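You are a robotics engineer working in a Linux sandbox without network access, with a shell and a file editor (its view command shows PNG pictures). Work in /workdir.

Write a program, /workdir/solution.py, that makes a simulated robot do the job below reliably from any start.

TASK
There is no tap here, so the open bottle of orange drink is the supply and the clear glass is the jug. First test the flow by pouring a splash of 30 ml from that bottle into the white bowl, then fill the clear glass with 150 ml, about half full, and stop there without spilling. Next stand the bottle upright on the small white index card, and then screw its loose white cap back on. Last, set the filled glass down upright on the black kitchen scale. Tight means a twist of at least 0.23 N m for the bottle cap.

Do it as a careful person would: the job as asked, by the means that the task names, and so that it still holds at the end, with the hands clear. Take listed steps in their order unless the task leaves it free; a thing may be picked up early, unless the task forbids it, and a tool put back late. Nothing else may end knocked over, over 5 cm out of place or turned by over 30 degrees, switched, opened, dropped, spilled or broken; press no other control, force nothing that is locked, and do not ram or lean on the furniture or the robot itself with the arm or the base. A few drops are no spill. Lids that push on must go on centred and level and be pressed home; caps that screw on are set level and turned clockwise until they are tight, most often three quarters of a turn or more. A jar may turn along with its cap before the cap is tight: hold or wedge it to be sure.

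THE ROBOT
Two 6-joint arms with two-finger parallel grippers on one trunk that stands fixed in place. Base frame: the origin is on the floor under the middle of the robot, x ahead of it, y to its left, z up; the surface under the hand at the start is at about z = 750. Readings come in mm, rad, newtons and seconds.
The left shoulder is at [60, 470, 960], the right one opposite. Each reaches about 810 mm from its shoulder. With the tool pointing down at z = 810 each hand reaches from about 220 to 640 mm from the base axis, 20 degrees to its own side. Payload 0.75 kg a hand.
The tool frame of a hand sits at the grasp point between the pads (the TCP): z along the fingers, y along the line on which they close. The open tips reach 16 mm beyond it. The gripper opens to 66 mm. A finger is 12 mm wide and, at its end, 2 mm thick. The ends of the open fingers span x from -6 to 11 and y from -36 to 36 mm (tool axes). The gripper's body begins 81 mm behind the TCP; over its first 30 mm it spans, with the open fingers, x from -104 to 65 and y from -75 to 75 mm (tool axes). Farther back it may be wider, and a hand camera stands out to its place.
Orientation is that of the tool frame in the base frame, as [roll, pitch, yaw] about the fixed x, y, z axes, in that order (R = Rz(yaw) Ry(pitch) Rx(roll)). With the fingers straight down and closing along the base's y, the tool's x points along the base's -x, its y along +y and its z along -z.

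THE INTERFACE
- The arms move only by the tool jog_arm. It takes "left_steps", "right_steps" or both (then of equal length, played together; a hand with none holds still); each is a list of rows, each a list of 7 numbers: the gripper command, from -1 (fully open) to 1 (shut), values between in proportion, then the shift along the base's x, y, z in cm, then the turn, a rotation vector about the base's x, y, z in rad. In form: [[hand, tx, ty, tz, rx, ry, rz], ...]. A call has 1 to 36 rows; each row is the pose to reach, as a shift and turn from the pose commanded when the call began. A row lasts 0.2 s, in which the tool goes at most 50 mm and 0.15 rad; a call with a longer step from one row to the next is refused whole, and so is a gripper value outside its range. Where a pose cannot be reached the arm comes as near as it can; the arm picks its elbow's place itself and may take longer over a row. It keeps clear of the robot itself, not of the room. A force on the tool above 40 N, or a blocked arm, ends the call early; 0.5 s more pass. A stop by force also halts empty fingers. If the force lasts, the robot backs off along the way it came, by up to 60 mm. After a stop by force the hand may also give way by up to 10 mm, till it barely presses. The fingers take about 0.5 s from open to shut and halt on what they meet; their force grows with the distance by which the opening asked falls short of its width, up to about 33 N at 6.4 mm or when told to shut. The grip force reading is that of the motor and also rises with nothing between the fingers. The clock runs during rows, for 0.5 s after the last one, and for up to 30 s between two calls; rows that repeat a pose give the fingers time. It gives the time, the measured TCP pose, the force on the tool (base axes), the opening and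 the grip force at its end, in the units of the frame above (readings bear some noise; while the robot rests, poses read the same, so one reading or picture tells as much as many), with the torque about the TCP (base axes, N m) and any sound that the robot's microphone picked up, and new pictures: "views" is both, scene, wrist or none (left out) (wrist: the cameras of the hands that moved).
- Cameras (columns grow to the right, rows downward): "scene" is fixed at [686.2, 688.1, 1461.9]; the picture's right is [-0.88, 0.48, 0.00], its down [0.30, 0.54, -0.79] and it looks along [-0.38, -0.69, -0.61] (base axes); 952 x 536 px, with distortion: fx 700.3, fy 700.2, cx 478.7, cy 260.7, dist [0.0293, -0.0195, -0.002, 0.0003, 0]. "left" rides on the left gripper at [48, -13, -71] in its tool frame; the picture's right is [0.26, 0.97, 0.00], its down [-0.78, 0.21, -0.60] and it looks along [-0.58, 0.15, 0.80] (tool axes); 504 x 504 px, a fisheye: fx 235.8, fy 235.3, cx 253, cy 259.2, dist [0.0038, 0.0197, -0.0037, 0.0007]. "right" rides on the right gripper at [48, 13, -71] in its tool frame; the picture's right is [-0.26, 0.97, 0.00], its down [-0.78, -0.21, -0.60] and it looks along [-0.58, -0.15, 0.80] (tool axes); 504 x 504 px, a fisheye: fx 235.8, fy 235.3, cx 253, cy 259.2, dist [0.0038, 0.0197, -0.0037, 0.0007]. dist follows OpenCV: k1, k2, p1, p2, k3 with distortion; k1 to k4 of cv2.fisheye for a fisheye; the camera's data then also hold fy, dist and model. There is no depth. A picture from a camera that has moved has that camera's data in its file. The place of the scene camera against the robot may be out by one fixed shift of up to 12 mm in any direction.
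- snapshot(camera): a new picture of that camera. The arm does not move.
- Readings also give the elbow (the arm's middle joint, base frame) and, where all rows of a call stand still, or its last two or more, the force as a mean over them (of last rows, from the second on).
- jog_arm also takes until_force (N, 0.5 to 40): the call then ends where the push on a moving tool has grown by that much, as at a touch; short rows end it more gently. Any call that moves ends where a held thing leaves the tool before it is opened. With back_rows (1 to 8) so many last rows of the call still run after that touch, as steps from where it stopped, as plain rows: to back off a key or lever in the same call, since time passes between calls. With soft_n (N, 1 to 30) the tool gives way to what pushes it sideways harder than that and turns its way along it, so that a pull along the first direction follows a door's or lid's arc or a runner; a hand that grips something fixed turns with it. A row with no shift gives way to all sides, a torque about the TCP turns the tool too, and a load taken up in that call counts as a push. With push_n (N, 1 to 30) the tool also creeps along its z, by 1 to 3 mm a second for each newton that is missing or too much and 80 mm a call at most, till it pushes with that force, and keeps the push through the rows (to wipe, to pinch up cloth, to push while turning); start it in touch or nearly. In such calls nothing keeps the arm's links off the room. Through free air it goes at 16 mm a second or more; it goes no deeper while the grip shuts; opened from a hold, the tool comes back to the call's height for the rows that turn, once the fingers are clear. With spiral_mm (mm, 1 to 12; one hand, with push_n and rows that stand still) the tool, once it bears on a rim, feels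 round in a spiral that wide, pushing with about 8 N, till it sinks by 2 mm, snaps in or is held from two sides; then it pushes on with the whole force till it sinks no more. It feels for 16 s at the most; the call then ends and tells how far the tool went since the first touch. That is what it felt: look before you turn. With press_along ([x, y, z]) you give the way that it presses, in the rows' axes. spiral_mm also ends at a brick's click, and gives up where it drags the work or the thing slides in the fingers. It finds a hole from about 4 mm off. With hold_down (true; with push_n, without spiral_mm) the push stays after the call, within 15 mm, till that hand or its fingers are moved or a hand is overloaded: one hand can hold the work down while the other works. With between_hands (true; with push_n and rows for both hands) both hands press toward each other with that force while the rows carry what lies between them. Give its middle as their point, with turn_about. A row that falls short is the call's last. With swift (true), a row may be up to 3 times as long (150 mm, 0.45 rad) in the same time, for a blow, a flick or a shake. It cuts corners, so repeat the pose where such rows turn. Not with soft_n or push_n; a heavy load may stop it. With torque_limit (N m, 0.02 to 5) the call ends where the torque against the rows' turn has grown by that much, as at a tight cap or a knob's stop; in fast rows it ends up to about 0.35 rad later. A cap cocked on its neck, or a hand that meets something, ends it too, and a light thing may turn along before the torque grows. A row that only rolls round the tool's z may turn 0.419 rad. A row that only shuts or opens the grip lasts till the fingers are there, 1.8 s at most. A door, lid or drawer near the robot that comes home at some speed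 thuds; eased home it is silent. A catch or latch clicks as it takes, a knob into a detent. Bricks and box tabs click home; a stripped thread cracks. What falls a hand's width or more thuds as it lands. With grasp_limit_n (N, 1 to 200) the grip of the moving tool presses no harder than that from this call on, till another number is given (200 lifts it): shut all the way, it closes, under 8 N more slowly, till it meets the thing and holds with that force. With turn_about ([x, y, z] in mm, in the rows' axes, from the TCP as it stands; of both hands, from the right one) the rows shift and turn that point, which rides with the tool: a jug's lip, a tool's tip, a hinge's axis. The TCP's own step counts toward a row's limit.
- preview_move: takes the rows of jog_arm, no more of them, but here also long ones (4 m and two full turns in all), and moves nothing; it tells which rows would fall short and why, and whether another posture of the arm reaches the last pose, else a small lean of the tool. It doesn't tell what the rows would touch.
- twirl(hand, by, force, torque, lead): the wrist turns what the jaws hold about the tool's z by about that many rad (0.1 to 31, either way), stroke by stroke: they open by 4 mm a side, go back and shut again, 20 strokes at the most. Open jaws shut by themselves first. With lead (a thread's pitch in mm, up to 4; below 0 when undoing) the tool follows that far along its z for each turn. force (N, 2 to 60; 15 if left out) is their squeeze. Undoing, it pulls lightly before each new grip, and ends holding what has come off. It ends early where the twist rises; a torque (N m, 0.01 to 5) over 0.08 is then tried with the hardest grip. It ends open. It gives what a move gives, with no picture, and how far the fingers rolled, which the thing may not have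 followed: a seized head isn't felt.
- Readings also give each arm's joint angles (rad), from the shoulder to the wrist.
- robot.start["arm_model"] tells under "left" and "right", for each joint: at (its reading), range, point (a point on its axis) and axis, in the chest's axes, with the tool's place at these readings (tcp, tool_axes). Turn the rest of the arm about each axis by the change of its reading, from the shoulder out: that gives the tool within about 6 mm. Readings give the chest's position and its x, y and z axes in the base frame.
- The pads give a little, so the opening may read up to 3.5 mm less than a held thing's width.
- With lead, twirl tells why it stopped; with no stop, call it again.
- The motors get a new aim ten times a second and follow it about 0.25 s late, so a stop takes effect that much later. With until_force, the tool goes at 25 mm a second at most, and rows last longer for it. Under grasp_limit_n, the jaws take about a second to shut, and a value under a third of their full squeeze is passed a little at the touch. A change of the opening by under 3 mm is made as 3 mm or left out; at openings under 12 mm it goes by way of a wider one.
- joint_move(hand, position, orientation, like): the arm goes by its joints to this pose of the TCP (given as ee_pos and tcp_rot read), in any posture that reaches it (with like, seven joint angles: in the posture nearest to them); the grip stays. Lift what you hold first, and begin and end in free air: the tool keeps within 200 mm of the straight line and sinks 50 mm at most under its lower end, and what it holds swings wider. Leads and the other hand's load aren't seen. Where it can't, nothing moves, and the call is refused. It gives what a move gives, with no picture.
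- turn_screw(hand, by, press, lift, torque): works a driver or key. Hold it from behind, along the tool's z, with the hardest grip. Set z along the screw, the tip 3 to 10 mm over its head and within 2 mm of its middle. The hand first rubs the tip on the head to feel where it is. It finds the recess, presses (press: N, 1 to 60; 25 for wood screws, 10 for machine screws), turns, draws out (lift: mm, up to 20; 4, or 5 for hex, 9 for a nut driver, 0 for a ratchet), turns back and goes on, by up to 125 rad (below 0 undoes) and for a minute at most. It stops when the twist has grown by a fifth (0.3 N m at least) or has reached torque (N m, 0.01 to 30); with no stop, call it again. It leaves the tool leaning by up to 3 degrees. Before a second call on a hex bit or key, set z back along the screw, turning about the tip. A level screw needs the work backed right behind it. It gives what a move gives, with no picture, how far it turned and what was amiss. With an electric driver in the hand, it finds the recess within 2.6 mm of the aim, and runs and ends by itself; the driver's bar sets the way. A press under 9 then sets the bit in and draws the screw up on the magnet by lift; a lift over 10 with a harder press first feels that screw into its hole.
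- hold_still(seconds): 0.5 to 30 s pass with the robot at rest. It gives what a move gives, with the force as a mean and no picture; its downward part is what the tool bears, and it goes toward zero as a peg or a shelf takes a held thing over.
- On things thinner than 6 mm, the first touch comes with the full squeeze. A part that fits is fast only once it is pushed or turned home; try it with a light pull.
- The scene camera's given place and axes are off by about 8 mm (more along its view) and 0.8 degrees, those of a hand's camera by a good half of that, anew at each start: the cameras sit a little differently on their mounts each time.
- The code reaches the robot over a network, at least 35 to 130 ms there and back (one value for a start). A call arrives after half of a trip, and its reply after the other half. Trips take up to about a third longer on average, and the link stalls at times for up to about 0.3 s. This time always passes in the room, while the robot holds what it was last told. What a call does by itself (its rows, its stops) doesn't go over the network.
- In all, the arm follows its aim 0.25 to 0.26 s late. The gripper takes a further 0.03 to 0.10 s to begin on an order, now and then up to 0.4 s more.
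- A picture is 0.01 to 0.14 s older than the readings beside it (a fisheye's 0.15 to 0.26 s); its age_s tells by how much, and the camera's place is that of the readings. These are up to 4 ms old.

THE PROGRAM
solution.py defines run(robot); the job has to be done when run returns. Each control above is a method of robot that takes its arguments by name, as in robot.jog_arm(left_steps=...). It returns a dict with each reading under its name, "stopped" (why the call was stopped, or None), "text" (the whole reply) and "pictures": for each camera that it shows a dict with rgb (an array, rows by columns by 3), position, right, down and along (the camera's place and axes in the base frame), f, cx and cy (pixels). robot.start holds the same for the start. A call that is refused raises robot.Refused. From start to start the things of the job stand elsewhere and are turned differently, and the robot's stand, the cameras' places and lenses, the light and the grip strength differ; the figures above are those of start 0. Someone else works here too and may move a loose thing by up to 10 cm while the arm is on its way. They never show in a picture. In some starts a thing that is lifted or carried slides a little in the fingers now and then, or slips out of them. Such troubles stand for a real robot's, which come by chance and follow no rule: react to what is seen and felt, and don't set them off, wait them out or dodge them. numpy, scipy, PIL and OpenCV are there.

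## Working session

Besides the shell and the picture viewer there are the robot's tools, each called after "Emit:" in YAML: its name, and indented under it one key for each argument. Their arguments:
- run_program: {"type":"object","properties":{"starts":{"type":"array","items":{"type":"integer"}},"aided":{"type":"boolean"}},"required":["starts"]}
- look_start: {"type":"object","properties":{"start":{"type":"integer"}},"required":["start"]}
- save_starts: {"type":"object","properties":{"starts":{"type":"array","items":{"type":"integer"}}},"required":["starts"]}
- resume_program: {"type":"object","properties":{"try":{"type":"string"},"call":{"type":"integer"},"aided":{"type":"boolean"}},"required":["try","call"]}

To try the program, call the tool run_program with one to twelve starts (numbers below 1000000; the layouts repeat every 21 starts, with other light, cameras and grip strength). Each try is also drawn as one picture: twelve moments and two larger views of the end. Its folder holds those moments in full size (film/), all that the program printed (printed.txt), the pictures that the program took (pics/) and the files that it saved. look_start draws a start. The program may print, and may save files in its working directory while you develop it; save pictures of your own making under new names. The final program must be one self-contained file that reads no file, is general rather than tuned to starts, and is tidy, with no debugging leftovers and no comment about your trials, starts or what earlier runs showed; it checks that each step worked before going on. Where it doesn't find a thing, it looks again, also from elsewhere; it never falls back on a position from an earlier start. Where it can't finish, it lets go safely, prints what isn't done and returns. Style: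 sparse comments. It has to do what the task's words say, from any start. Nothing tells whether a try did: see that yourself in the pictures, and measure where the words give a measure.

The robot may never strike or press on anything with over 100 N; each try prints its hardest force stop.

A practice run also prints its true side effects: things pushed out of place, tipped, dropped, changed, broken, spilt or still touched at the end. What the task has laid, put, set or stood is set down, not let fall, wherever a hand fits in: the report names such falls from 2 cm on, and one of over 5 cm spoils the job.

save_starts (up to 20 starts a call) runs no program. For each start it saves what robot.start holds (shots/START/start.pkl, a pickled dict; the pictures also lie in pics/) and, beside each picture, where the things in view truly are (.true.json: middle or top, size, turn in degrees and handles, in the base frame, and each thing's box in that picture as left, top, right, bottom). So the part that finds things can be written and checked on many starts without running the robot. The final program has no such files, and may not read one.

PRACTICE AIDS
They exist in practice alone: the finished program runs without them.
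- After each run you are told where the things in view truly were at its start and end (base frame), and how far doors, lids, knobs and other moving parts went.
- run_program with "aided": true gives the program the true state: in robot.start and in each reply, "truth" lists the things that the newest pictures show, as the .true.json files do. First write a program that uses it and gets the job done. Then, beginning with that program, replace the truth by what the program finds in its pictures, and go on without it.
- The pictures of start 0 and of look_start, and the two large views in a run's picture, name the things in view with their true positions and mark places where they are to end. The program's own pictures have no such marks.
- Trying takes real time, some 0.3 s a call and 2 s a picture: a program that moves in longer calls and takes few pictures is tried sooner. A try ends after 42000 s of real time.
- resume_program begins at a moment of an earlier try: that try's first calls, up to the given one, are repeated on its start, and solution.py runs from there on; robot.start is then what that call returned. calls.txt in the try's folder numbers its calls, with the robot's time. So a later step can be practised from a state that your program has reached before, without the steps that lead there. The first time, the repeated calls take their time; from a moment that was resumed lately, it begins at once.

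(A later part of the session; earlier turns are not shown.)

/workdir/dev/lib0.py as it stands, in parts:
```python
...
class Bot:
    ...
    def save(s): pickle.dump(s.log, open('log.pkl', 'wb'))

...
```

```bash
cd /workdir; cat src/b_vision.py; tail -c +29001 src/d_job.py; cat dev/harness.py; ls; ls runs | awk -F_ '{print $1}' | uniq -c
```

```text
Edge = namedtuple('Edge', 'points tangents layer contrast width')
Shape = namedtuple('Shape', 'name outline size height yaws')
Seen = namedtuple('Seen', 'place up yaw score level')


def circle(radius, z, count, layer, contrast, width=0.0):
    """With a width, a line that is brighter than both sides; without, an area that is brighter than what is round it.

    A negative contrast means darker.
    """
    a = np.pi * (2 * np.arange(count) + 1) / count
    points = np.c_[radius * np.cos(a), radius * np.sin(a), 0 * a + z]
    return Edge(points, np.c_[-np.sin(a), np.cos(a), 0 * a], layer, contrast, width)


def strokes(ends, count, layer, contrast):
    """Straight edges, each given by its two ends, with the area on their left."""
    u = (np.arange(count)[:, None] + 0.5) / count
    ends = np.array(ends, float)
    points = [a + (b - a) * u for a, b in ends]
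    tangents = [(b - a) / np.linalg.norm(b - a) + 0 * u for a, b in ends]
    return Edge(np.vstack(points), np.vstack(tangents), layer, contrast, 0.0)


def rectangle(x, y, corner, count, layer, contrast):
    a, b = x - corner, y - corner
    ends = [[(x, -b, 0), (x, b, 0)], [(a, y, 0), (-a, y, 0)], [(-x, b, 0), (-x, -b, 0)], [(-a, -y, 0), (a, -y, 0)]]
    return strokes(ends, count, layer, contrast)


def flanks(radius, low, high, away, count, layer, contrast):
    """The two sides of an upright cylinder, seen from so far along -x."""
    x = -radius * min(radius / away, 0.9)
    y = np.sqrt(radius ** 2 - x ** 2)
    return strokes([[(x, -y, low), (x, -y, high)], [(x, y, high), (x, y, low)]], count, layer, contrast)


def bottle_outline(away):
    """The pale ring on the neck, the label's upper edge, its sides, its orange band and the drink near the foot."""
    return [circle(19.4, 0, 40, 'white', 0.08, 4.0), circle(35, -49.5, 28, 'any', 0.13),
            flanks(35, -78, -54, away, 4, 'any', 0.13), flanks(35, -99, -87, away, 4, 'drink', 0.12),
            flanks(35, -175, -150, away, 5, 'drink', 0.12)]


def glass_from_side(z, layer, contrast, width):
    """The rim, and the line of the floor or the drink's lower edge."""
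    floor = strokes([[(-33.5, 27, z), (-33.5, -27, z)]], 30, layer, contrast)._replace(width=width)
    return GLASS._replace(outline=lambda away: [circle(37.5, 0, 56, 'bright', -0.08, 1.0), floor])


BOTTLE = Shape('bottle', bottle_outline, 18, 187, None)
CAPPED = BOTTLE._replace(outline=lambda away: [circle(20.0, 21.5, 36, 'white', 0.12), *bottle_outline(away)[1:]])
BOTTLE_RINGS = (22, 0), (36, -44), (36, -187)
NECK = Shape('neck', lambda away: bottle_outline(away)[:1], 20, 187, [0])
CAP = Shape('cap', lambda away: [circle(20.0, 0, 36, 'white', 0.18)], 20, 15, [0])
BOWL = Shape('bowl', lambda away: [circle(74.5, 0, 48, 'white', 0.2)], 75, 68, [0])
GLASS = Shape('glass', lambda away: [circle(37.5, 0, 56, 'bright', -0.08, 2.0)], 30, 92, [0])
DRY_GLASS = glass_from_side(-78, 'bright', -0.08, 1.0)
WET_GLASS = glass_from_side(-75, 'drink', 0.12, 0.0)
CARD = Shape('card', lambda away: [rectangle(63.5, 38, 4, 10, 'white', 0.2)], 55, 2, np.arange(20) * np.pi / 20)
SCALE = Shape('scale', lambda away: [rectangle(85, 110, 22, 12, 'bright', -0.2)], 100, 18, np.arange(20) * np.pi / 20)


class View:
    """One picture of a hand's camera."""

    def __init__(self, picture, centre, axes, tcp=None, hidden=()):
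        self.lens, self.centre, self.axes, self.tcp = picture, centre, axes, tcp
        self.rgb = cv2.GaussianBlur(picture['rgb'].astype(np.float32), (0, 0), 0.6)
        red, green, blue = cv2.split(self.rgb)
        self.layers = {'white': self.rgb.min(2) + 8, 'bright': self.rgb.max(2) + 8, 'pale': (blue + 8) / (red + 8),
                       'drink': 0.25 + np.clip((red - green) / (red + green + 16), 0.1, 0.6)}
        rows, columns = red.shape
        self.clear = np.zeros((rows, columns), np.uint8)
        cv2.circle(self.clear, (columns // 2, rows // 2), int(0.495 * columns), 1, -1)
        self.clear[[0, -1]] = self.clear[:, [0, -1]] = 0
        for corners in hidden:
            cv2.fillPoly(self.clear, [self.project(corners).round().astype(np.int32)], 0)
        self.clear = cv2.erode(self.clear, np.ones((5, 5), np.uint8))

    def hide(self, place, up, *rings):
        """Leave out what lies behind a round thing, given by the radii and heights of its rings."""
        points = np.vstack([circle(radius, z, 24, None, 0).points for radius, z in rings]) @ tilt_to(up).T + place
        cv2.fillPoly(self.clear, [cv2.convexHull(self.project(points).round().astype(np.int32))], 0)
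        return self

    def project(self, points):
        x, y, z = np.moveaxis((points - self.centre) @ self.axes, -1, 0)
        radius = np.hypot(x, y) + 1e-9
        angle = np.arctan2(radius, z)
        scale = angle * np.polyval([*self.lens['dist'][::-1], 1], np.minimum(angle, 1.4) ** 2) / radius
        return np.stack([self.lens['cx'] + self.lens['f'] * scale * x, self.lens['cy'] + self.lens['fy'] * scale * y], -1)

    def standing(self, place, up, points):
        """The pixels of points on a thing at this levelled place."""
        return self.project(self.tcp + (place + points - self.tcp) @ tilt_to(up).T)

    def sample(self, layer, pixels):
        flat = pixels.reshape(-1, 2)
        values = map_coordinates(layer, [flat[:, 1], flat[:, 0]], order=int(layer.dtype != np.uint8), mode='nearest')
        return values.reshape(pixels.shape[:-1])

    def whiteness(self, place, radius):
        return np.median(self.sample(self.layers['white'], self.project(place + circle(radius, 0, 36, None, 0).points)))

    def trace(self, points, tangents):
        """Pixels of an outline's points, and the directions to its area."""
        pixels = self.project(points)
        along = self.project(points + 0.5 * tangents) - pixels
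        return pixels, along[..., ::-1] * [1, -1] / np.linalg.norm(along, axis=-1, keepdims=True)

    def gap(self, edge, distance):
        return 1.3 + 0.62 * edge.width * self.lens['f'] / distance

    def response(self, edge, gap, read):
        """1 where the picture shows this edge with its usual contrast; read(layer, k) reads k pixels inward."""
        def contrast(a, b):
            return (a - b) / (a + b) / edge.contrast

        if edge.layer == 'any':
            layers = self.layers['bright'], self.layers['pale']
            value = np.hypot(*(contrast(read(layer, gap), read(layer, -gap)) for layer in layers))
            return np.minimum(value, value ** 0.3)
        layer = self.layers[edge.layer]
        inside, outside = read(layer, gap), read(layer, -gap)
        if not edge.width:
            return contrast(inside, outside)
        middle = sum(read(layer, k * (gap - 1.3)) for k in (-0.7, -0.25, 0.25, 0.7)) / 4
        sides = np.stack([contrast(middle, inside), contrast(middle, outside)])
        return 0.75 * sides.min(0) + 0.25 * sides.max(0)

    def across(self, edge, pixels, inward, gap):
        return self.response(edge, gap, lambda layer, k: self.sample(layer, pixels + k * inward))

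    def candidates(self, shape, near, radius):
        """The likeliest places and turns of a thing that stands on the table; the first two lie close to near."""
        near = at(near, TABLE + shape.height)
        distance = np.linalg.norm(near - self.centre)
        step = max(0.13 * shape.size, 2.2 * distance / self.lens['f'])
        sight = (near - self.centre) / distance
        frame = tilt_to(sight)
        across, depths = np.arange(-radius - 25, radius + 25, step), np.arange(-radius - 25, radius + 25, 0.07 * distance)
        places = near + np.stack(np.meshgrid(across, across, depths), -1).reshape(-1, 3) @ frame.T
        slack = 20 + 0.06 * np.hypot(*(places - self.centre).T[:2])
        places = places[np.abs(places[:, 2] - near[2]) < slack]
        places = places[np.hypot(*(places - near).T[:2]) < radius + 0.04 * distance]
        places = places[np.linalg.norm(places - self.centre, axis=1) > 0.5 * distance]
        if not len(places):
            return []
        facing = np.arctan2(*(places - self.centre).T[1::-1])
        edges = shape.outline(span(near, self.centre))[:2 if distance < 220 else None]
        maps = [self.edge_maps(edge, distance, int(round(0.6 * step * self.lens['f'] / distance))) for edge in edges]
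        best, turns = np.zeros(len(places)), np.zeros(len(places))
        for yaw in [facing] if shape.yaws is None else [np.full(1, yaw) for yaw in shape.yaws]:
            spin, total, seen = Rotation.from_euler('z', yaw).as_matrix().transpose(0, 2, 1), 0.0, 0.0
            for edge, stack in zip(edges, maps):
                pixels, inward = self.trace(places[:, None] + edge.points[::2] @ spin, edge.tangents[::2] @ spin)
                u, v = np.moveaxis(np.clip(pixels.round().astype(int), 0, np.array(self.clear.shape[::-1]) - 1), -1, 0)
                sector = np.round(np.arctan2(inward[..., 1], inward[..., 0]) * len(stack) / (2 * np.pi)).astype(int)
                total = total + (stack[sector % len(stack), v, u] * self.clear[v, u]).sum(1)
                seen = seen + (0.4 + 0.6 * self.clear[v, u]).sum(1)
            turns = np.where(total / seen > best, yaw, turns)
            best = np.maximum(best, total / seen)
        found, pixels = [], self.project(places)
        for within in [35] * 2 + [np.inf] * 6:
            i = int(np.argmax(best * (np.hypot(*(places - near).T[:2]) < within)))
            if best[i] > 0.2:
                found.append((places[i], turns[i]))
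            best[np.linalg.norm(pixels - pixels[i], axis=1) < 0.22 * shape.size * self.lens['f'] / distance] = 0
        return found

    def edge_maps(self, edge, distance, slack):
        gap, kernel, maps = self.gap(edge, distance) + 0.4, np.ones((2 * slack + 1, 2 * slack + 1), np.uint8), []
        for angle in np.arange(16) * np.pi / 8:
            def read(layer, k):
                return cv2.warpAffine(layer, np.c_[np.eye(2), -k * heading(angle)[:2]], layer.shape[::-1],
                                      borderMode=cv2.BORDER_REPLICATE)

            maps.append(cv2.dilate(np.clip(self.response(edge, gap, read), 0, 1), kernel))
        return np.array(maps)

    def settle(self, edges, posed, start, spread, ranges):
        """Fit the numbers that place some edges; posed(numbers, points) gives the points in the base frame."""
        numbers, spread = np.array(start, float), np.array(spread, float)
        points = np.vstack([edge.points for edge in edges])
        for reach in ranges:
            offsets = np.arange(-reach, reach + 0.01, 0.25)
            targets, normals, strength, visible = [], [], [], []
            for edge in edges:
                here = posed(numbers, edge.points)
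                pixels, inward = self.trace(here, posed(numbers, edge.points + edge.tangents) - here)
                gap = self.gap(edge, np.linalg.norm(here - self.centre, axis=1))[:, None, None]
                value = self.across(edge, pixels[:, None] + offsets[:, None] * inward[:, None], inward[:, None], gap)
                pick = np.argmax(value * (1 - 0.3 * (offsets / reach) ** 2), 1)
                targets.append(pixels + offsets[pick, None] * inward)
                normals.append(inward)
                strength.append(np.clip(value[np.arange(len(pick)), pick], 0, 1))
                visible.append(self.sample(self.clear, pixels))
            targets, normals, strength, visible = map(np.concatenate, (targets, normals, strength, visible))

            def misses(trial):
                return ((self.project(posed(trial, points)) - targets) * normals).sum(1)

            for _ in range(4):
                miss = misses(numbers)
                weight = strength * visible / 0.9 / np.sqrt(1 + (miss / (0.25 * reach + 0.3)) ** 2)
                slopes = np.array([(misses(numbers + 1e-4 * row) - miss) * 1e4 for row in np.diag(spread)]).T
                matrix = np.vstack([slopes * weight[:, None], np.eye(len(spread))])
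                numbers -= spread * np.linalg.lstsq(matrix, np.r_[miss * weight, numbers / spread], rcond=None)[0]
        support = strength * visible * (np.abs(misses(numbers)) < 0.8 * ranges[-1])
        return numbers, float(support.sum() / (0.25 + 0.75 * visible).sum())

    def refine(self, shape, place, yaw):
        """Fit a standing thing, allowing for the camera being tilted against its readings."""
        def posed(numbers, points):
            spot = at(place[:2] + numbers[:2], TABLE + shape.height + numbers[2])
            turn = np.arctan2(*(spot - self.centre)[1::-1]) if shape.yaws is None else yaw + numbers[5]
            return self.centre + (points @ rot_z(turn).T + spot - self.centre) @ rot([*numbers[3:5], 0]).T

        size = shape.size * self.lens['f'] / np.linalg.norm(place - self.centre)
        ranges = [round(max(k * size, least)) for k, least in ((0.16, 4), (0.1, 3), (0.05, 2), (0.03, 2))]
        start = [0, 0, place[2] - TABLE - shape.height, 0, 0, 0]
        free = shape.yaws is not None and len(shape.yaws) > 1
        edges = shape.outline(span(place, self.centre))
        numbers, score = self.settle(edges, posed, start, [300, 300, 8, 0.045, 0.045, 1 if free else 1e-3], ranges)
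        found, tilt = posed(numbers, np.zeros((1, 3)))[0], rot([*numbers[3:5], 0])
        distance = np.linalg.norm(found - self.centre)
        odd = (numbers[2] / (18 + 0.04 * distance)) ** 4 + (np.hypot(*numbers[3:5]) / 0.2) ** 4
        odd += (np.linalg.norm(found - place) / (0.4 * distance)) ** 4
        if shape.name == 'cap' and distance > 170:
            inside = np.vstack([k * edges[0].points for k in (0.2, 0.45, 0.7)])
            top = self.sample(self.layers['white'], self.project(posed(numbers, inside)))
            odd += (top.std() / top.mean() / 0.2) ** 4
        return Seen(found, tilt[:, 2], yaw + numbers[5], score / (1 + odd), self.tcp + tilt.T @ (found - self.tcp))

    def find(self, shape, near, radius):
        fits = [self.refine(shape, *candidate) for candidate in self.candidates(shape, near, radius)]
        best = max(fits, key=lambda fit: fit.score + 0.08 * (span(fit.level, near) < 35), default=None)
        return best and self.polish(shape, best, near, radius + 40)

    def polish(self, shape, best, near, radius):
        for shift in np.vstack([np.eye(3), -np.eye(3)]) * 0.25 * shape.size:
            fit = self.refine(shape, best.place + shift, best.yaw)
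            if fit.score > best.score + 0.02 and span(fit.place, near) < radius:
                best = fit
        return best

    def held(self, shape, place, up, lean, rise=8.0):
        """Fit a thing near the hand that is about at this place, give or take rise, and leans from up by about lean."""
        ahead = place - self.centre - up * ((place - self.centre) @ up)
        away = np.linalg.norm(ahead)
        frame = np.stack([ahead / away, np.cross(up, ahead / away), up], 1)

        def posed(numbers, points):
            return place + numbers[:3] + points @ (frame @ rot([*numbers[3:], 0])).T

        fits = [self.settle(shape.outline(away), posed, [*shift, 0, 0], [8, 8, rise, lean, lean], [9, 6, 4, 3, 2])
                for shift in np.vstack([np.zeros(3), 5 * frame.T, -5 * frame.T, -10 * up, -15 * up])]
        numbers, score = max(fits, key=lambda fit: fit[1])
        return Seen(place + numbers[:3], frame @ rot([*numbers[3:], 0])[:, 2], 0.0, score, place + numbers[:3])


class Eye:
    """A hand's camera. It finds its true place on the hand from the outline of the fingers."""

    def __init__(self, arm):
        self.arm = arm
        picture = arm.bot.state['pictures'][arm.name]
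        self.place = arm.R.T @ (np.array(picture['position']) - arm.p)
        self.axes = arm.R.T @ np.array([picture['right'], picture['down'], picture['along']], float).T
        self.given = self.place, self.axes
        self.backlit = [picture['rgb']]

    def finger(self, side, top, inner):
        """The corners of a fingertip, and points so far back along its two outer edges."""
        y = self.arm.opening / 2
        upper, lower = np.array([11, side * (y + 1.25), 16]), np.array([1, side * y, 16])
        return (upper + np.outer(top, [0.193, 0.457 * side, -1]), lower + np.outer(inner, [-0.364, 0.1 * side, -1]))

    def calibrate(self, picture):
        self.backlit.append(picture['rgb'])
        view, ends = View({**picture, 'rgb': np.max(self.backlit, 0)}, *self.given), []
        for side in (-1, 1):
            top, inner = self.finger(side, [2, 24], [36, 2, 0])
            ends += [pair[::-side] for pair in (inner[:2], inner[2] + [[2, 0, 0], [8, 0, 0]], top)]
        edge = strokes(ends, 10, 'bright', -0.25)
        grid = np.arange(-15, 15.1, 1.5)
        shifts = np.stack(np.meshgrid(grid, grid, grid[::2]), -1).reshape(-1, 3)
        pixels, inward = view.trace(edge.points[::2] - shifts[:, None], edge.tangents[::2])
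        shift = shifts[np.argmax(np.clip(view.across(edge, pixels, inward, 2.5), 0, 2).mean(1))]
        numbers, score = view.settle([edge], lambda k, points: view.centre + (points - k[:3] - view.centre) @ rot(k[3:]),
                                     [*shift, 0, 0, 0], [6, 6, 6, 0.005, 0.005, 0.005], [5, 3, 2])
        if score > 0.7:
            self.place, self.axes = view.centre + numbers[:3], rot(numbers[3:]) @ view.axes

    def view(self, picture):
        arm = self.arm
        if len(self.backlit) < 4 and arm.opening > 64:
            self.calibrate(picture)
        p, R, hidden = arm.p, arm.R, []
        for side in (-1, 1):
            top, inner = self.finger(side, np.linspace(80, 0, 9), np.linspace(0, 95, 9))
            hidden.append(p + np.vstack([top, inner, [-10, 150 * side, -80]]) @ R.T)
        return View(picture, p + R @ self.place, R @ self.axes, p, hidden)

    def look(self):
        return self.view(self.arm.bot.call('snapshot', camera=self.arm.name)['pictures'][self.arm.name])


class Hold:
    """How a round thing sits in a hand: the middle of its top ring and its axis, in the tool's frame."""

    def __init__(self, eye, shape, place, up):
        arm = self.arm = eye.arm
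        self.eye, self.shape, self.origin = eye, shape, (arm.p, arm.R)
        self.point, self.axis = arm.R.T @ (place - arm.p), arm.R.T @ up
        self.seen = self.inspect()
        self.first, self.up = self.point, arm.R @ self.axis

    @property
    def place(self):
        return self.arm.p + self.arm.R @ self.point

    @property
    def slide(self):
        return float((self.first - self.point) @ self.axis)

    def inspect(self, view=None):
        arm, lean = self.arm, 0.08 if self.shape.name == 'bottle' else 0.03
        seen = (view or self.eye.look()).held(self.shape, self.place, arm.R @ self.axis, lean)
        if seen.score > 0.42:
            axis = arm.R.T @ seen.up
            axis[1] *= self.shape is GLASS or self.shape.name == 'bottle' and abs(axis[1]) > 0.07
            self.point, self.axis = arm.R.T @ (seen.place - arm.p), axis / np.linalg.norm(axis)
        return seen.score > 0.42

    def hidden(self, view, *rings):
        """This picture without the held thing, whose shape is given as for View.hide."""
        return view.hide(self.place, self.arm.R @ self.axis, *rings)

    def upright(self, R, up=None):
        """The orientation near this one in which the thing is as upright as it stood, or along up."""
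        up = rot_z(rotvec(R @ self.origin[1].T)[2]) @ self.up if up is None else up
        return Rotation.align_vectors([up], [R @ self.axis])[0].as_matrix() @ R

                self.hold = Hold(self.eyes[arm], GLASS, self.place['glass'], up)
                arm.held_width, arm.load = 0.0, 4.2
                arm.pick_up(35)
                if self.hold.inspect() and self.hold.slide < 9:
                    return
                self.put_back()
            else:
                arm.release(30)
                arm.line(arm.p + UP * 50, step=12)
        raise Trouble('the glass could not be gripped')

    def onto_scale(self):
        arm, hold = self.left, self.hold
        arm.hoist(hold.origin[0][2] + 60, lambda p: self.gap(p, 80, 'bowl', 'bottle'))
        for _ in range(3):
            scale, R = self.place['scale'], hold.origin[1]
            R = hold.upright(rot_z(arm.bearing(scale) - arm.bearing(hold.origin[0])) @ R)
            arm.line(at(scale - R @ hold.point, arm.p[2]), R, step=14, turn=0.05)
            view = hold.eye.look()
            hold.inspect(view)
            seen = hold.hidden(view, (41, 0), (37, -92)).find(SCALE, scale, 110)
            if not seen or seen.score < self.SURE['scale'] or span(seen.level, scale) < 20:
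                break
            self.note(SCALE, seen)
        self.place['glass'] = hold.place
        self.set_down(at(arm.p, hold.origin[0][2] + 18 + hold.slide))

    def weigh_glass(self):
        self.survey([SCALE], [self.left, self.right])
        self.carry(self.left, self.take_glass, self.onto_scale)
        seen = self.eyes[self.left].look().find(GLASS._replace(height=110), self.place['glass'], 40)
        self.left.park()
        if not seen or seen.score < 0.3 or span(seen.level, self.place['scale']) > 45:
            raise Trouble('the glass does not stand on the scale')

    def steps(self):
        yield 'pour 30 ml into the bowl and 150 ml into the glass', self.pour
        yield 'stand the bottle on the card', self.stand_bottle
        yield 'screw the cap on', self.cap_bottle
        yield 'set the glass on the scale', self.weigh_glass

    def give_up(self):
        """Set down what is held and take the hands away."""
        with suppress(Trouble):
            if self.hold and self.hold.arm.held_width is not None:
                self.put_back()
        for arm in (self.right, self.left):
            with suppress(Trouble):
                if arm.held_width is None:
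                    arm.release()
                    arm.park()


def run(robot):
    job = Job(robot)
    steps = list(job.steps())
    for index, (_, step) in enumerate(steps):
        try:
            step()
        except Trouble as trouble:
            job.give_up()
            print(f'Stopped, as {trouble}. Not done:', '; '.join(name for name, _ in steps[index:]))
            return
    print('Done.')


# ---- dev harness
import builtins, pickle, signal, time, traceback
_LOG = open('log.txt', 'w'); CALLS = []; TRUTH = {}; T0 = time.time(); TAG = ['']
def log(*a): builtins.print(*[np.round(x, 1) if isinstance(x, np.ndarray) else round(x, 2) if isinstance(x, float) else x for x in a], file=_LOG, flush=True)
def _truth(r):
    for t in r.get('truth') or []:
        if t['centre'][0] < 720 or t['name'] not in ('sports drink bottle', 'bottle cap'): TRUTH[t['name']] = t
_call = Bot.call
def _logged(self, control, **a):
    r = _call(self, control, **a); _truth(r)
    e = {k: v for k, v in self.state.items() if k not in ('pictures', 'text', 'arm_model', 'truth')}
    e.update(control=control, wall=time.time() - T0, tag=TAG[0], truth={k: dict(v) for k, v in TRUTH.items()}, aim={x.name: x.aim.copy() for x in (self.left, self.right)},
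             args={k: v for k, v in a.items() if 'steps' not in k}, stopped=r.get('stopped'),
             pictures={c: {k: (cv2.imencode('.png', v)[1] if k == 'rgb' else v) for k, v in p.items()} for c, p in (r.get('pictures') or {}).items()})
    pickle.dump(e, _DUMP); _DUMP.flush()
    if r.get('stopped'): log('STOP', self.state['t'], TAG[0], r['stopped'][:110])
    return r
_DUMP = open('calls.pkl', 'wb'); Bot.call = _logged
NAMES = dict(bottle='sports drink bottle', cap='bottle cap', card='index card', bowl='cereal bowl', glass='tumbler', scale='kitchen scale')
def true(n): return np.array(TRUTH[NAMES[n]]['centre'], float)
def told(*ns): return ' '.join(f"{n}{[int(v) for v in t['centre']]}y{t['yaw']:.0f}t{t.get('tilt')}".replace(' ', '') for n in ns for t in [TRUTH.get(NAMES[n])] if t)
def show(arm, tag, *ns): log(tag, arm.bot.state['t'], arm.name[0], arm.p, 'F', np.round(arm.read('ft_force')).astype(int).tolist(), 'Tz', float(arm.read('wrist_torque') @ arm.R[:, 2]), 'g', arm.opening, told(*ns))
def shot(bot, cam, tag): TAG[0] = tag; r = bot.call('snapshot', camera=cam); TAG[0] = ''; return r
class Watchdog(BaseException): pass
def _alarm(*a): raise Watchdog()
def watched(fn, robot, minutes):
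    pickle.dump({k: v for k, v in robot.start.items()}, open('start.pkl', 'wb'))
    signal.signal(signal.SIGALRM, _alarm); signal.alarm(int(minutes * 60)); _truth(robot.start)
    try: fn(robot)
    except BaseException: log(traceback.format_exc()[-900:]); builtins.print('ended by exception')
    log('real minutes', (time.time() - T0) / 60)
dev
old
pics
runs
shots
solution.py
src
start0
tmp
view
      1 003
      1 004
      2 005
      1 006
      1 007
      1 008
      1 009
      1 010
      2 011
      3 012
      3 013
     12 014
      6 015
      2 016
      6 017
      6 018
      5 019
      8 020
     10 021
     12 022
     12 023
     12 024
      6 025
      3 026
     12 027
      5 028
     12 029
      1 030
      1 031
      1 032
      9 033
      1 034
     12 035
```

```bash
cd /workdir; python3 - <<'E'
from PIL import Image, ImageDraw
fs=['runs/035_start117/pics/020_left.png','runs/035_start117/pics/027_left.png','runs/035_start117/pics/028_left.png','runs/035_start120/pics/038_left.png','runs/035_start120/pics/042_left.png','runs/035_start120/pics/043_left.png']
W=Image.new('RGB',(3*504,2*504))
for i,f in enumerate(fs):
    im=Image.open(f).convert('RGB'); ImageDraw.Draw(im).text((4,4),f,fill=(255,255,0))
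    W.paste(im,((i%3)*504,(i//3)*504))
W.save('view/grip117.png')
E
```

```text
(no output)
```

View /workdir/view/grip117.png

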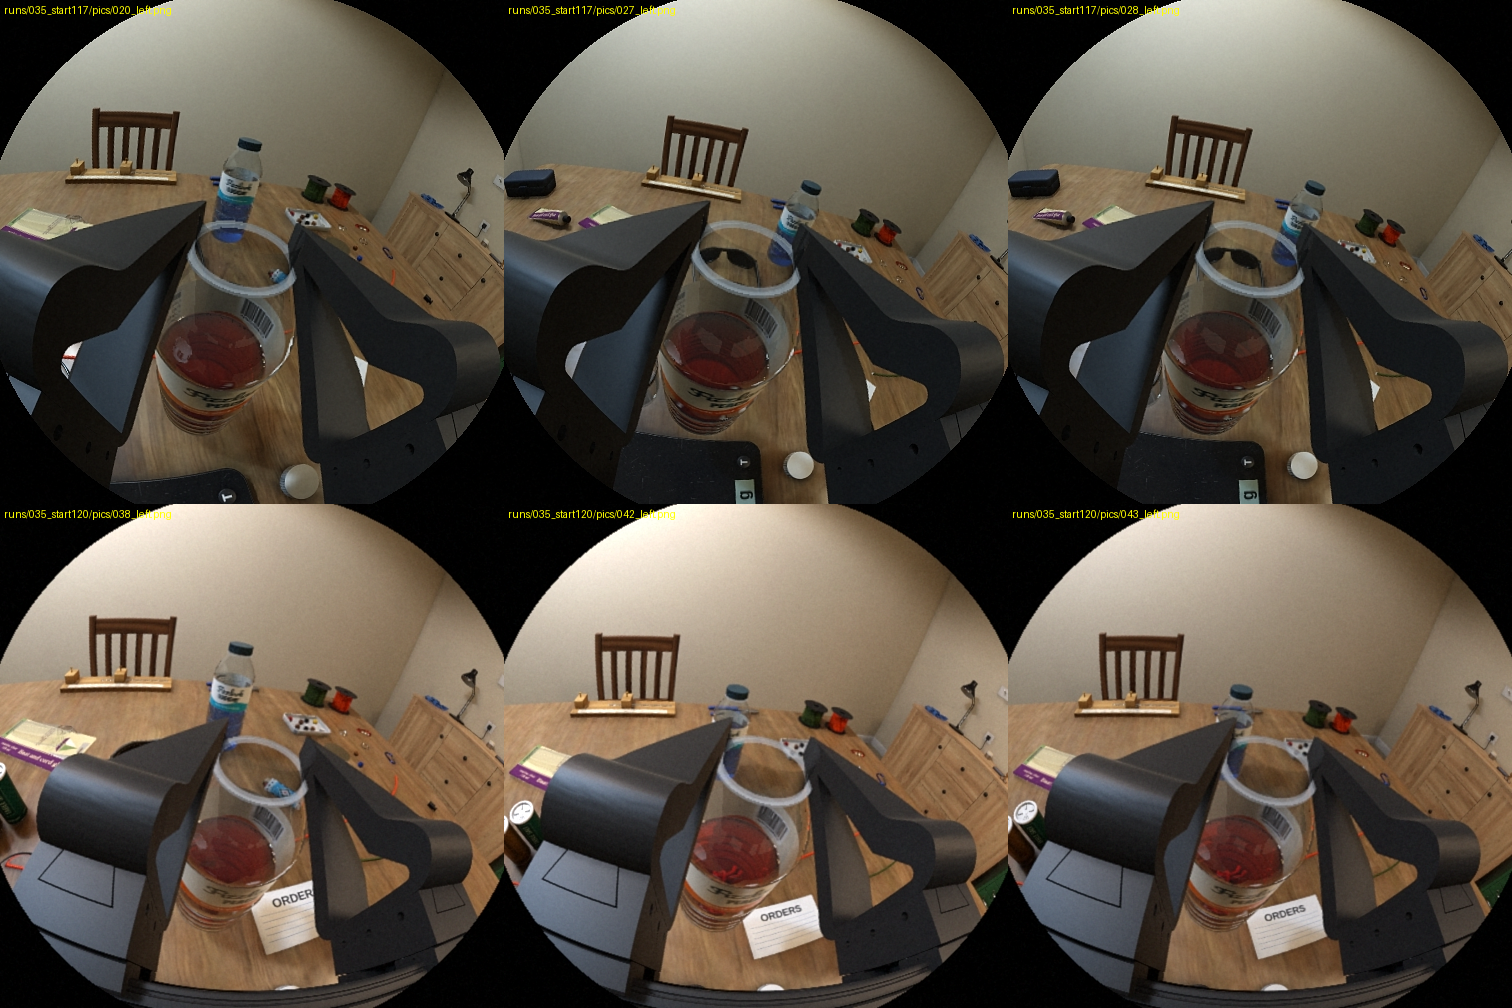

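```bash
cd /workdir; ls -t dev | head -12; for f in $(ls -t dev/*.py | head -6); do echo "#### $f"; head -60 $f; done
```

```text
f13.py
e21.py
t96.py
t95.py
t94.py
t93.py
f12.py
e20.py
sub.py
t92.py
u0.py
t91.py
#### dev/f13.py
_srch = Spout.search; _DROPPED = set()
def _dropping(self, *a):
    if id(F) not in _DROPPED:
        _DROPPED.add(id(F)); _KEEP.append(F); self.hover(); F.att.pop('left'); F.w['left'] = 0.; F.top['bottle'] = at(F.top['bowl'] + [-10, 170, 0], 937); F.ax['bottle'] = UP
    return _srch(self, *a)
_KEEP = []; Spout.search = _dropping
#### dev/e21.py
exec(open('/workdir/dev/sub.py').read())
sub('c_pour.py',"else (14, 10, 0)","else (22, 10, 0)")
sub('d_job.py','''        if self.hold.inspect() and (self.hold.point[0] < -slide or self.hold.point[2] > 15):
            self.most_slide += 0.7
            raise Slid('the bottle has slid')
''','''        """The fingers widen toward the hand, so the lip sinks between them sooner where the neck lies deeper."""
        if self.hold.inspect():
            height, _, depth = self.hold.point
            sunk = 0.2 * (9 - depth) - height
            if sunk > slide or depth > 15:
                self.most_slide += 0.7 * (sunk < self.most_slide + 2)
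                raise Slid('the bottle has slid')
''')
sub('d_job.py','''        for _ in range(10):
            try:
                try:''','''        for _ in range(14):
            try:
                try:''')
sub('d_job.py','''        self.hold = None
''','''        self.hold = self.first_hold = None
''')
sub('d_job.py','''    def pour_all(self):
        self.hoist_bottle()
''','''    def pour_all(self):
        self.first_hold = self.first_hold or self.hold
        self.hoist_bottle()
''')
sub('d_job.py','''                self.right.park()
        self.put_back()
''','''                self.right.park()
        # A bottle that slipped out and was taken up elsewhere has to come back within the right hand's reach.
        if span(self.hold.origin[0], self.right.shoulder) > 720:
            self.hold.origin, self.hold.up = self.first_hold.origin, self.first_hold.up
        self.put_back()
''')
#### dev/t96.py
exec(open('/workdir/dev/u0.py').read())
for run,ns in (('029_start109',[101,104,105,110,187,188,218,221,222,230]),('029_start106',[28,29,115,116,160,161,162,205,206,207,250,251,260])):
    e=ueye(run,'left'); e.arm.opening=35; out=[]
    for p in pics(run):
        if int(os.path.basename(p).split('_')[0]) in ns:
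            s=e.view(load(p)).held(BOTTLE,np.array([-5,0,8.]),np.array([1,0,-.06]),0.08); out.append(f"{os.path.basename(p)[:3]}:{s.score:.2f}({s.place[0]:.1f},{s.place[2]:.1f},{np.degrees(s.up[1]):.0f})")
    print(run,*out)
#### dev/t95.py
exec(open('/workdir/dev/u0.py').read())
ims=[]
for run in sorted(glob.glob('/workdir/runs/029_*'))+sorted(glob.glob('/workdir/runs/027_*')):
    run=run.split('/')[-1]; P=pics(run); best=[];cur=[]
    for p in P:
        if 'right' in p: cur.append(p)
        elif 'left' in p: cur=[]
        if len(cur)>len(best) and np.ptp([json.load(open(q))['position'] for q in cur[-min(len(cur),15):]],axis=0).max()<2: best=list(cur)
    if len(best)<15: continue
    p=best[int(len(best)*.6)]
    im=cv2.imread(p[:-4]+'png')[::-1,::-1][100:370,135:365]; im=cv2.resize(im,None,fx=1.4,fy=1.4,interpolation=cv2.INTER_CUBIC)
    cv2.putText(im,run.split('start')[-1]+' '+os.path.basename(p)[:3],(3,18),0,.6,(0,255,255),2); ims.append(im)
sheet(ims,6,'/workdir/view/w2.png')
#### dev/t94.py
exec(open('/workdir/dev/u0.py').read())
ims=[]
for spec in sys.argv[1:]:
    run,ns=spec.split(':'); ns=[int(n) for n in ns.split(',')]
    for p in pics(run):
        if int(os.path.basename(p).split('_')[0]) in ns:
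            im=cv2.resize(cv2.imread(p[:-4]+'png'),(400,400),interpolation=cv2.INTER_AREA); cv2.putText(im,run.split('start')[-1]+' '+os.path.basename(p)[:5],(3,18),0,.6,(0,255,255),2); ims.append(im)
sheet(ims,5,'/workdir/view/w2.png')
#### dev/t93.py
exec(open('/workdir/dev/u0.py').read())
for run in sys.argv[1:]:
    P=pics(run); print(run,' '.join(os.path.basename(p)[:-5].replace('_left','L').replace('_right','R') for p in P))
```

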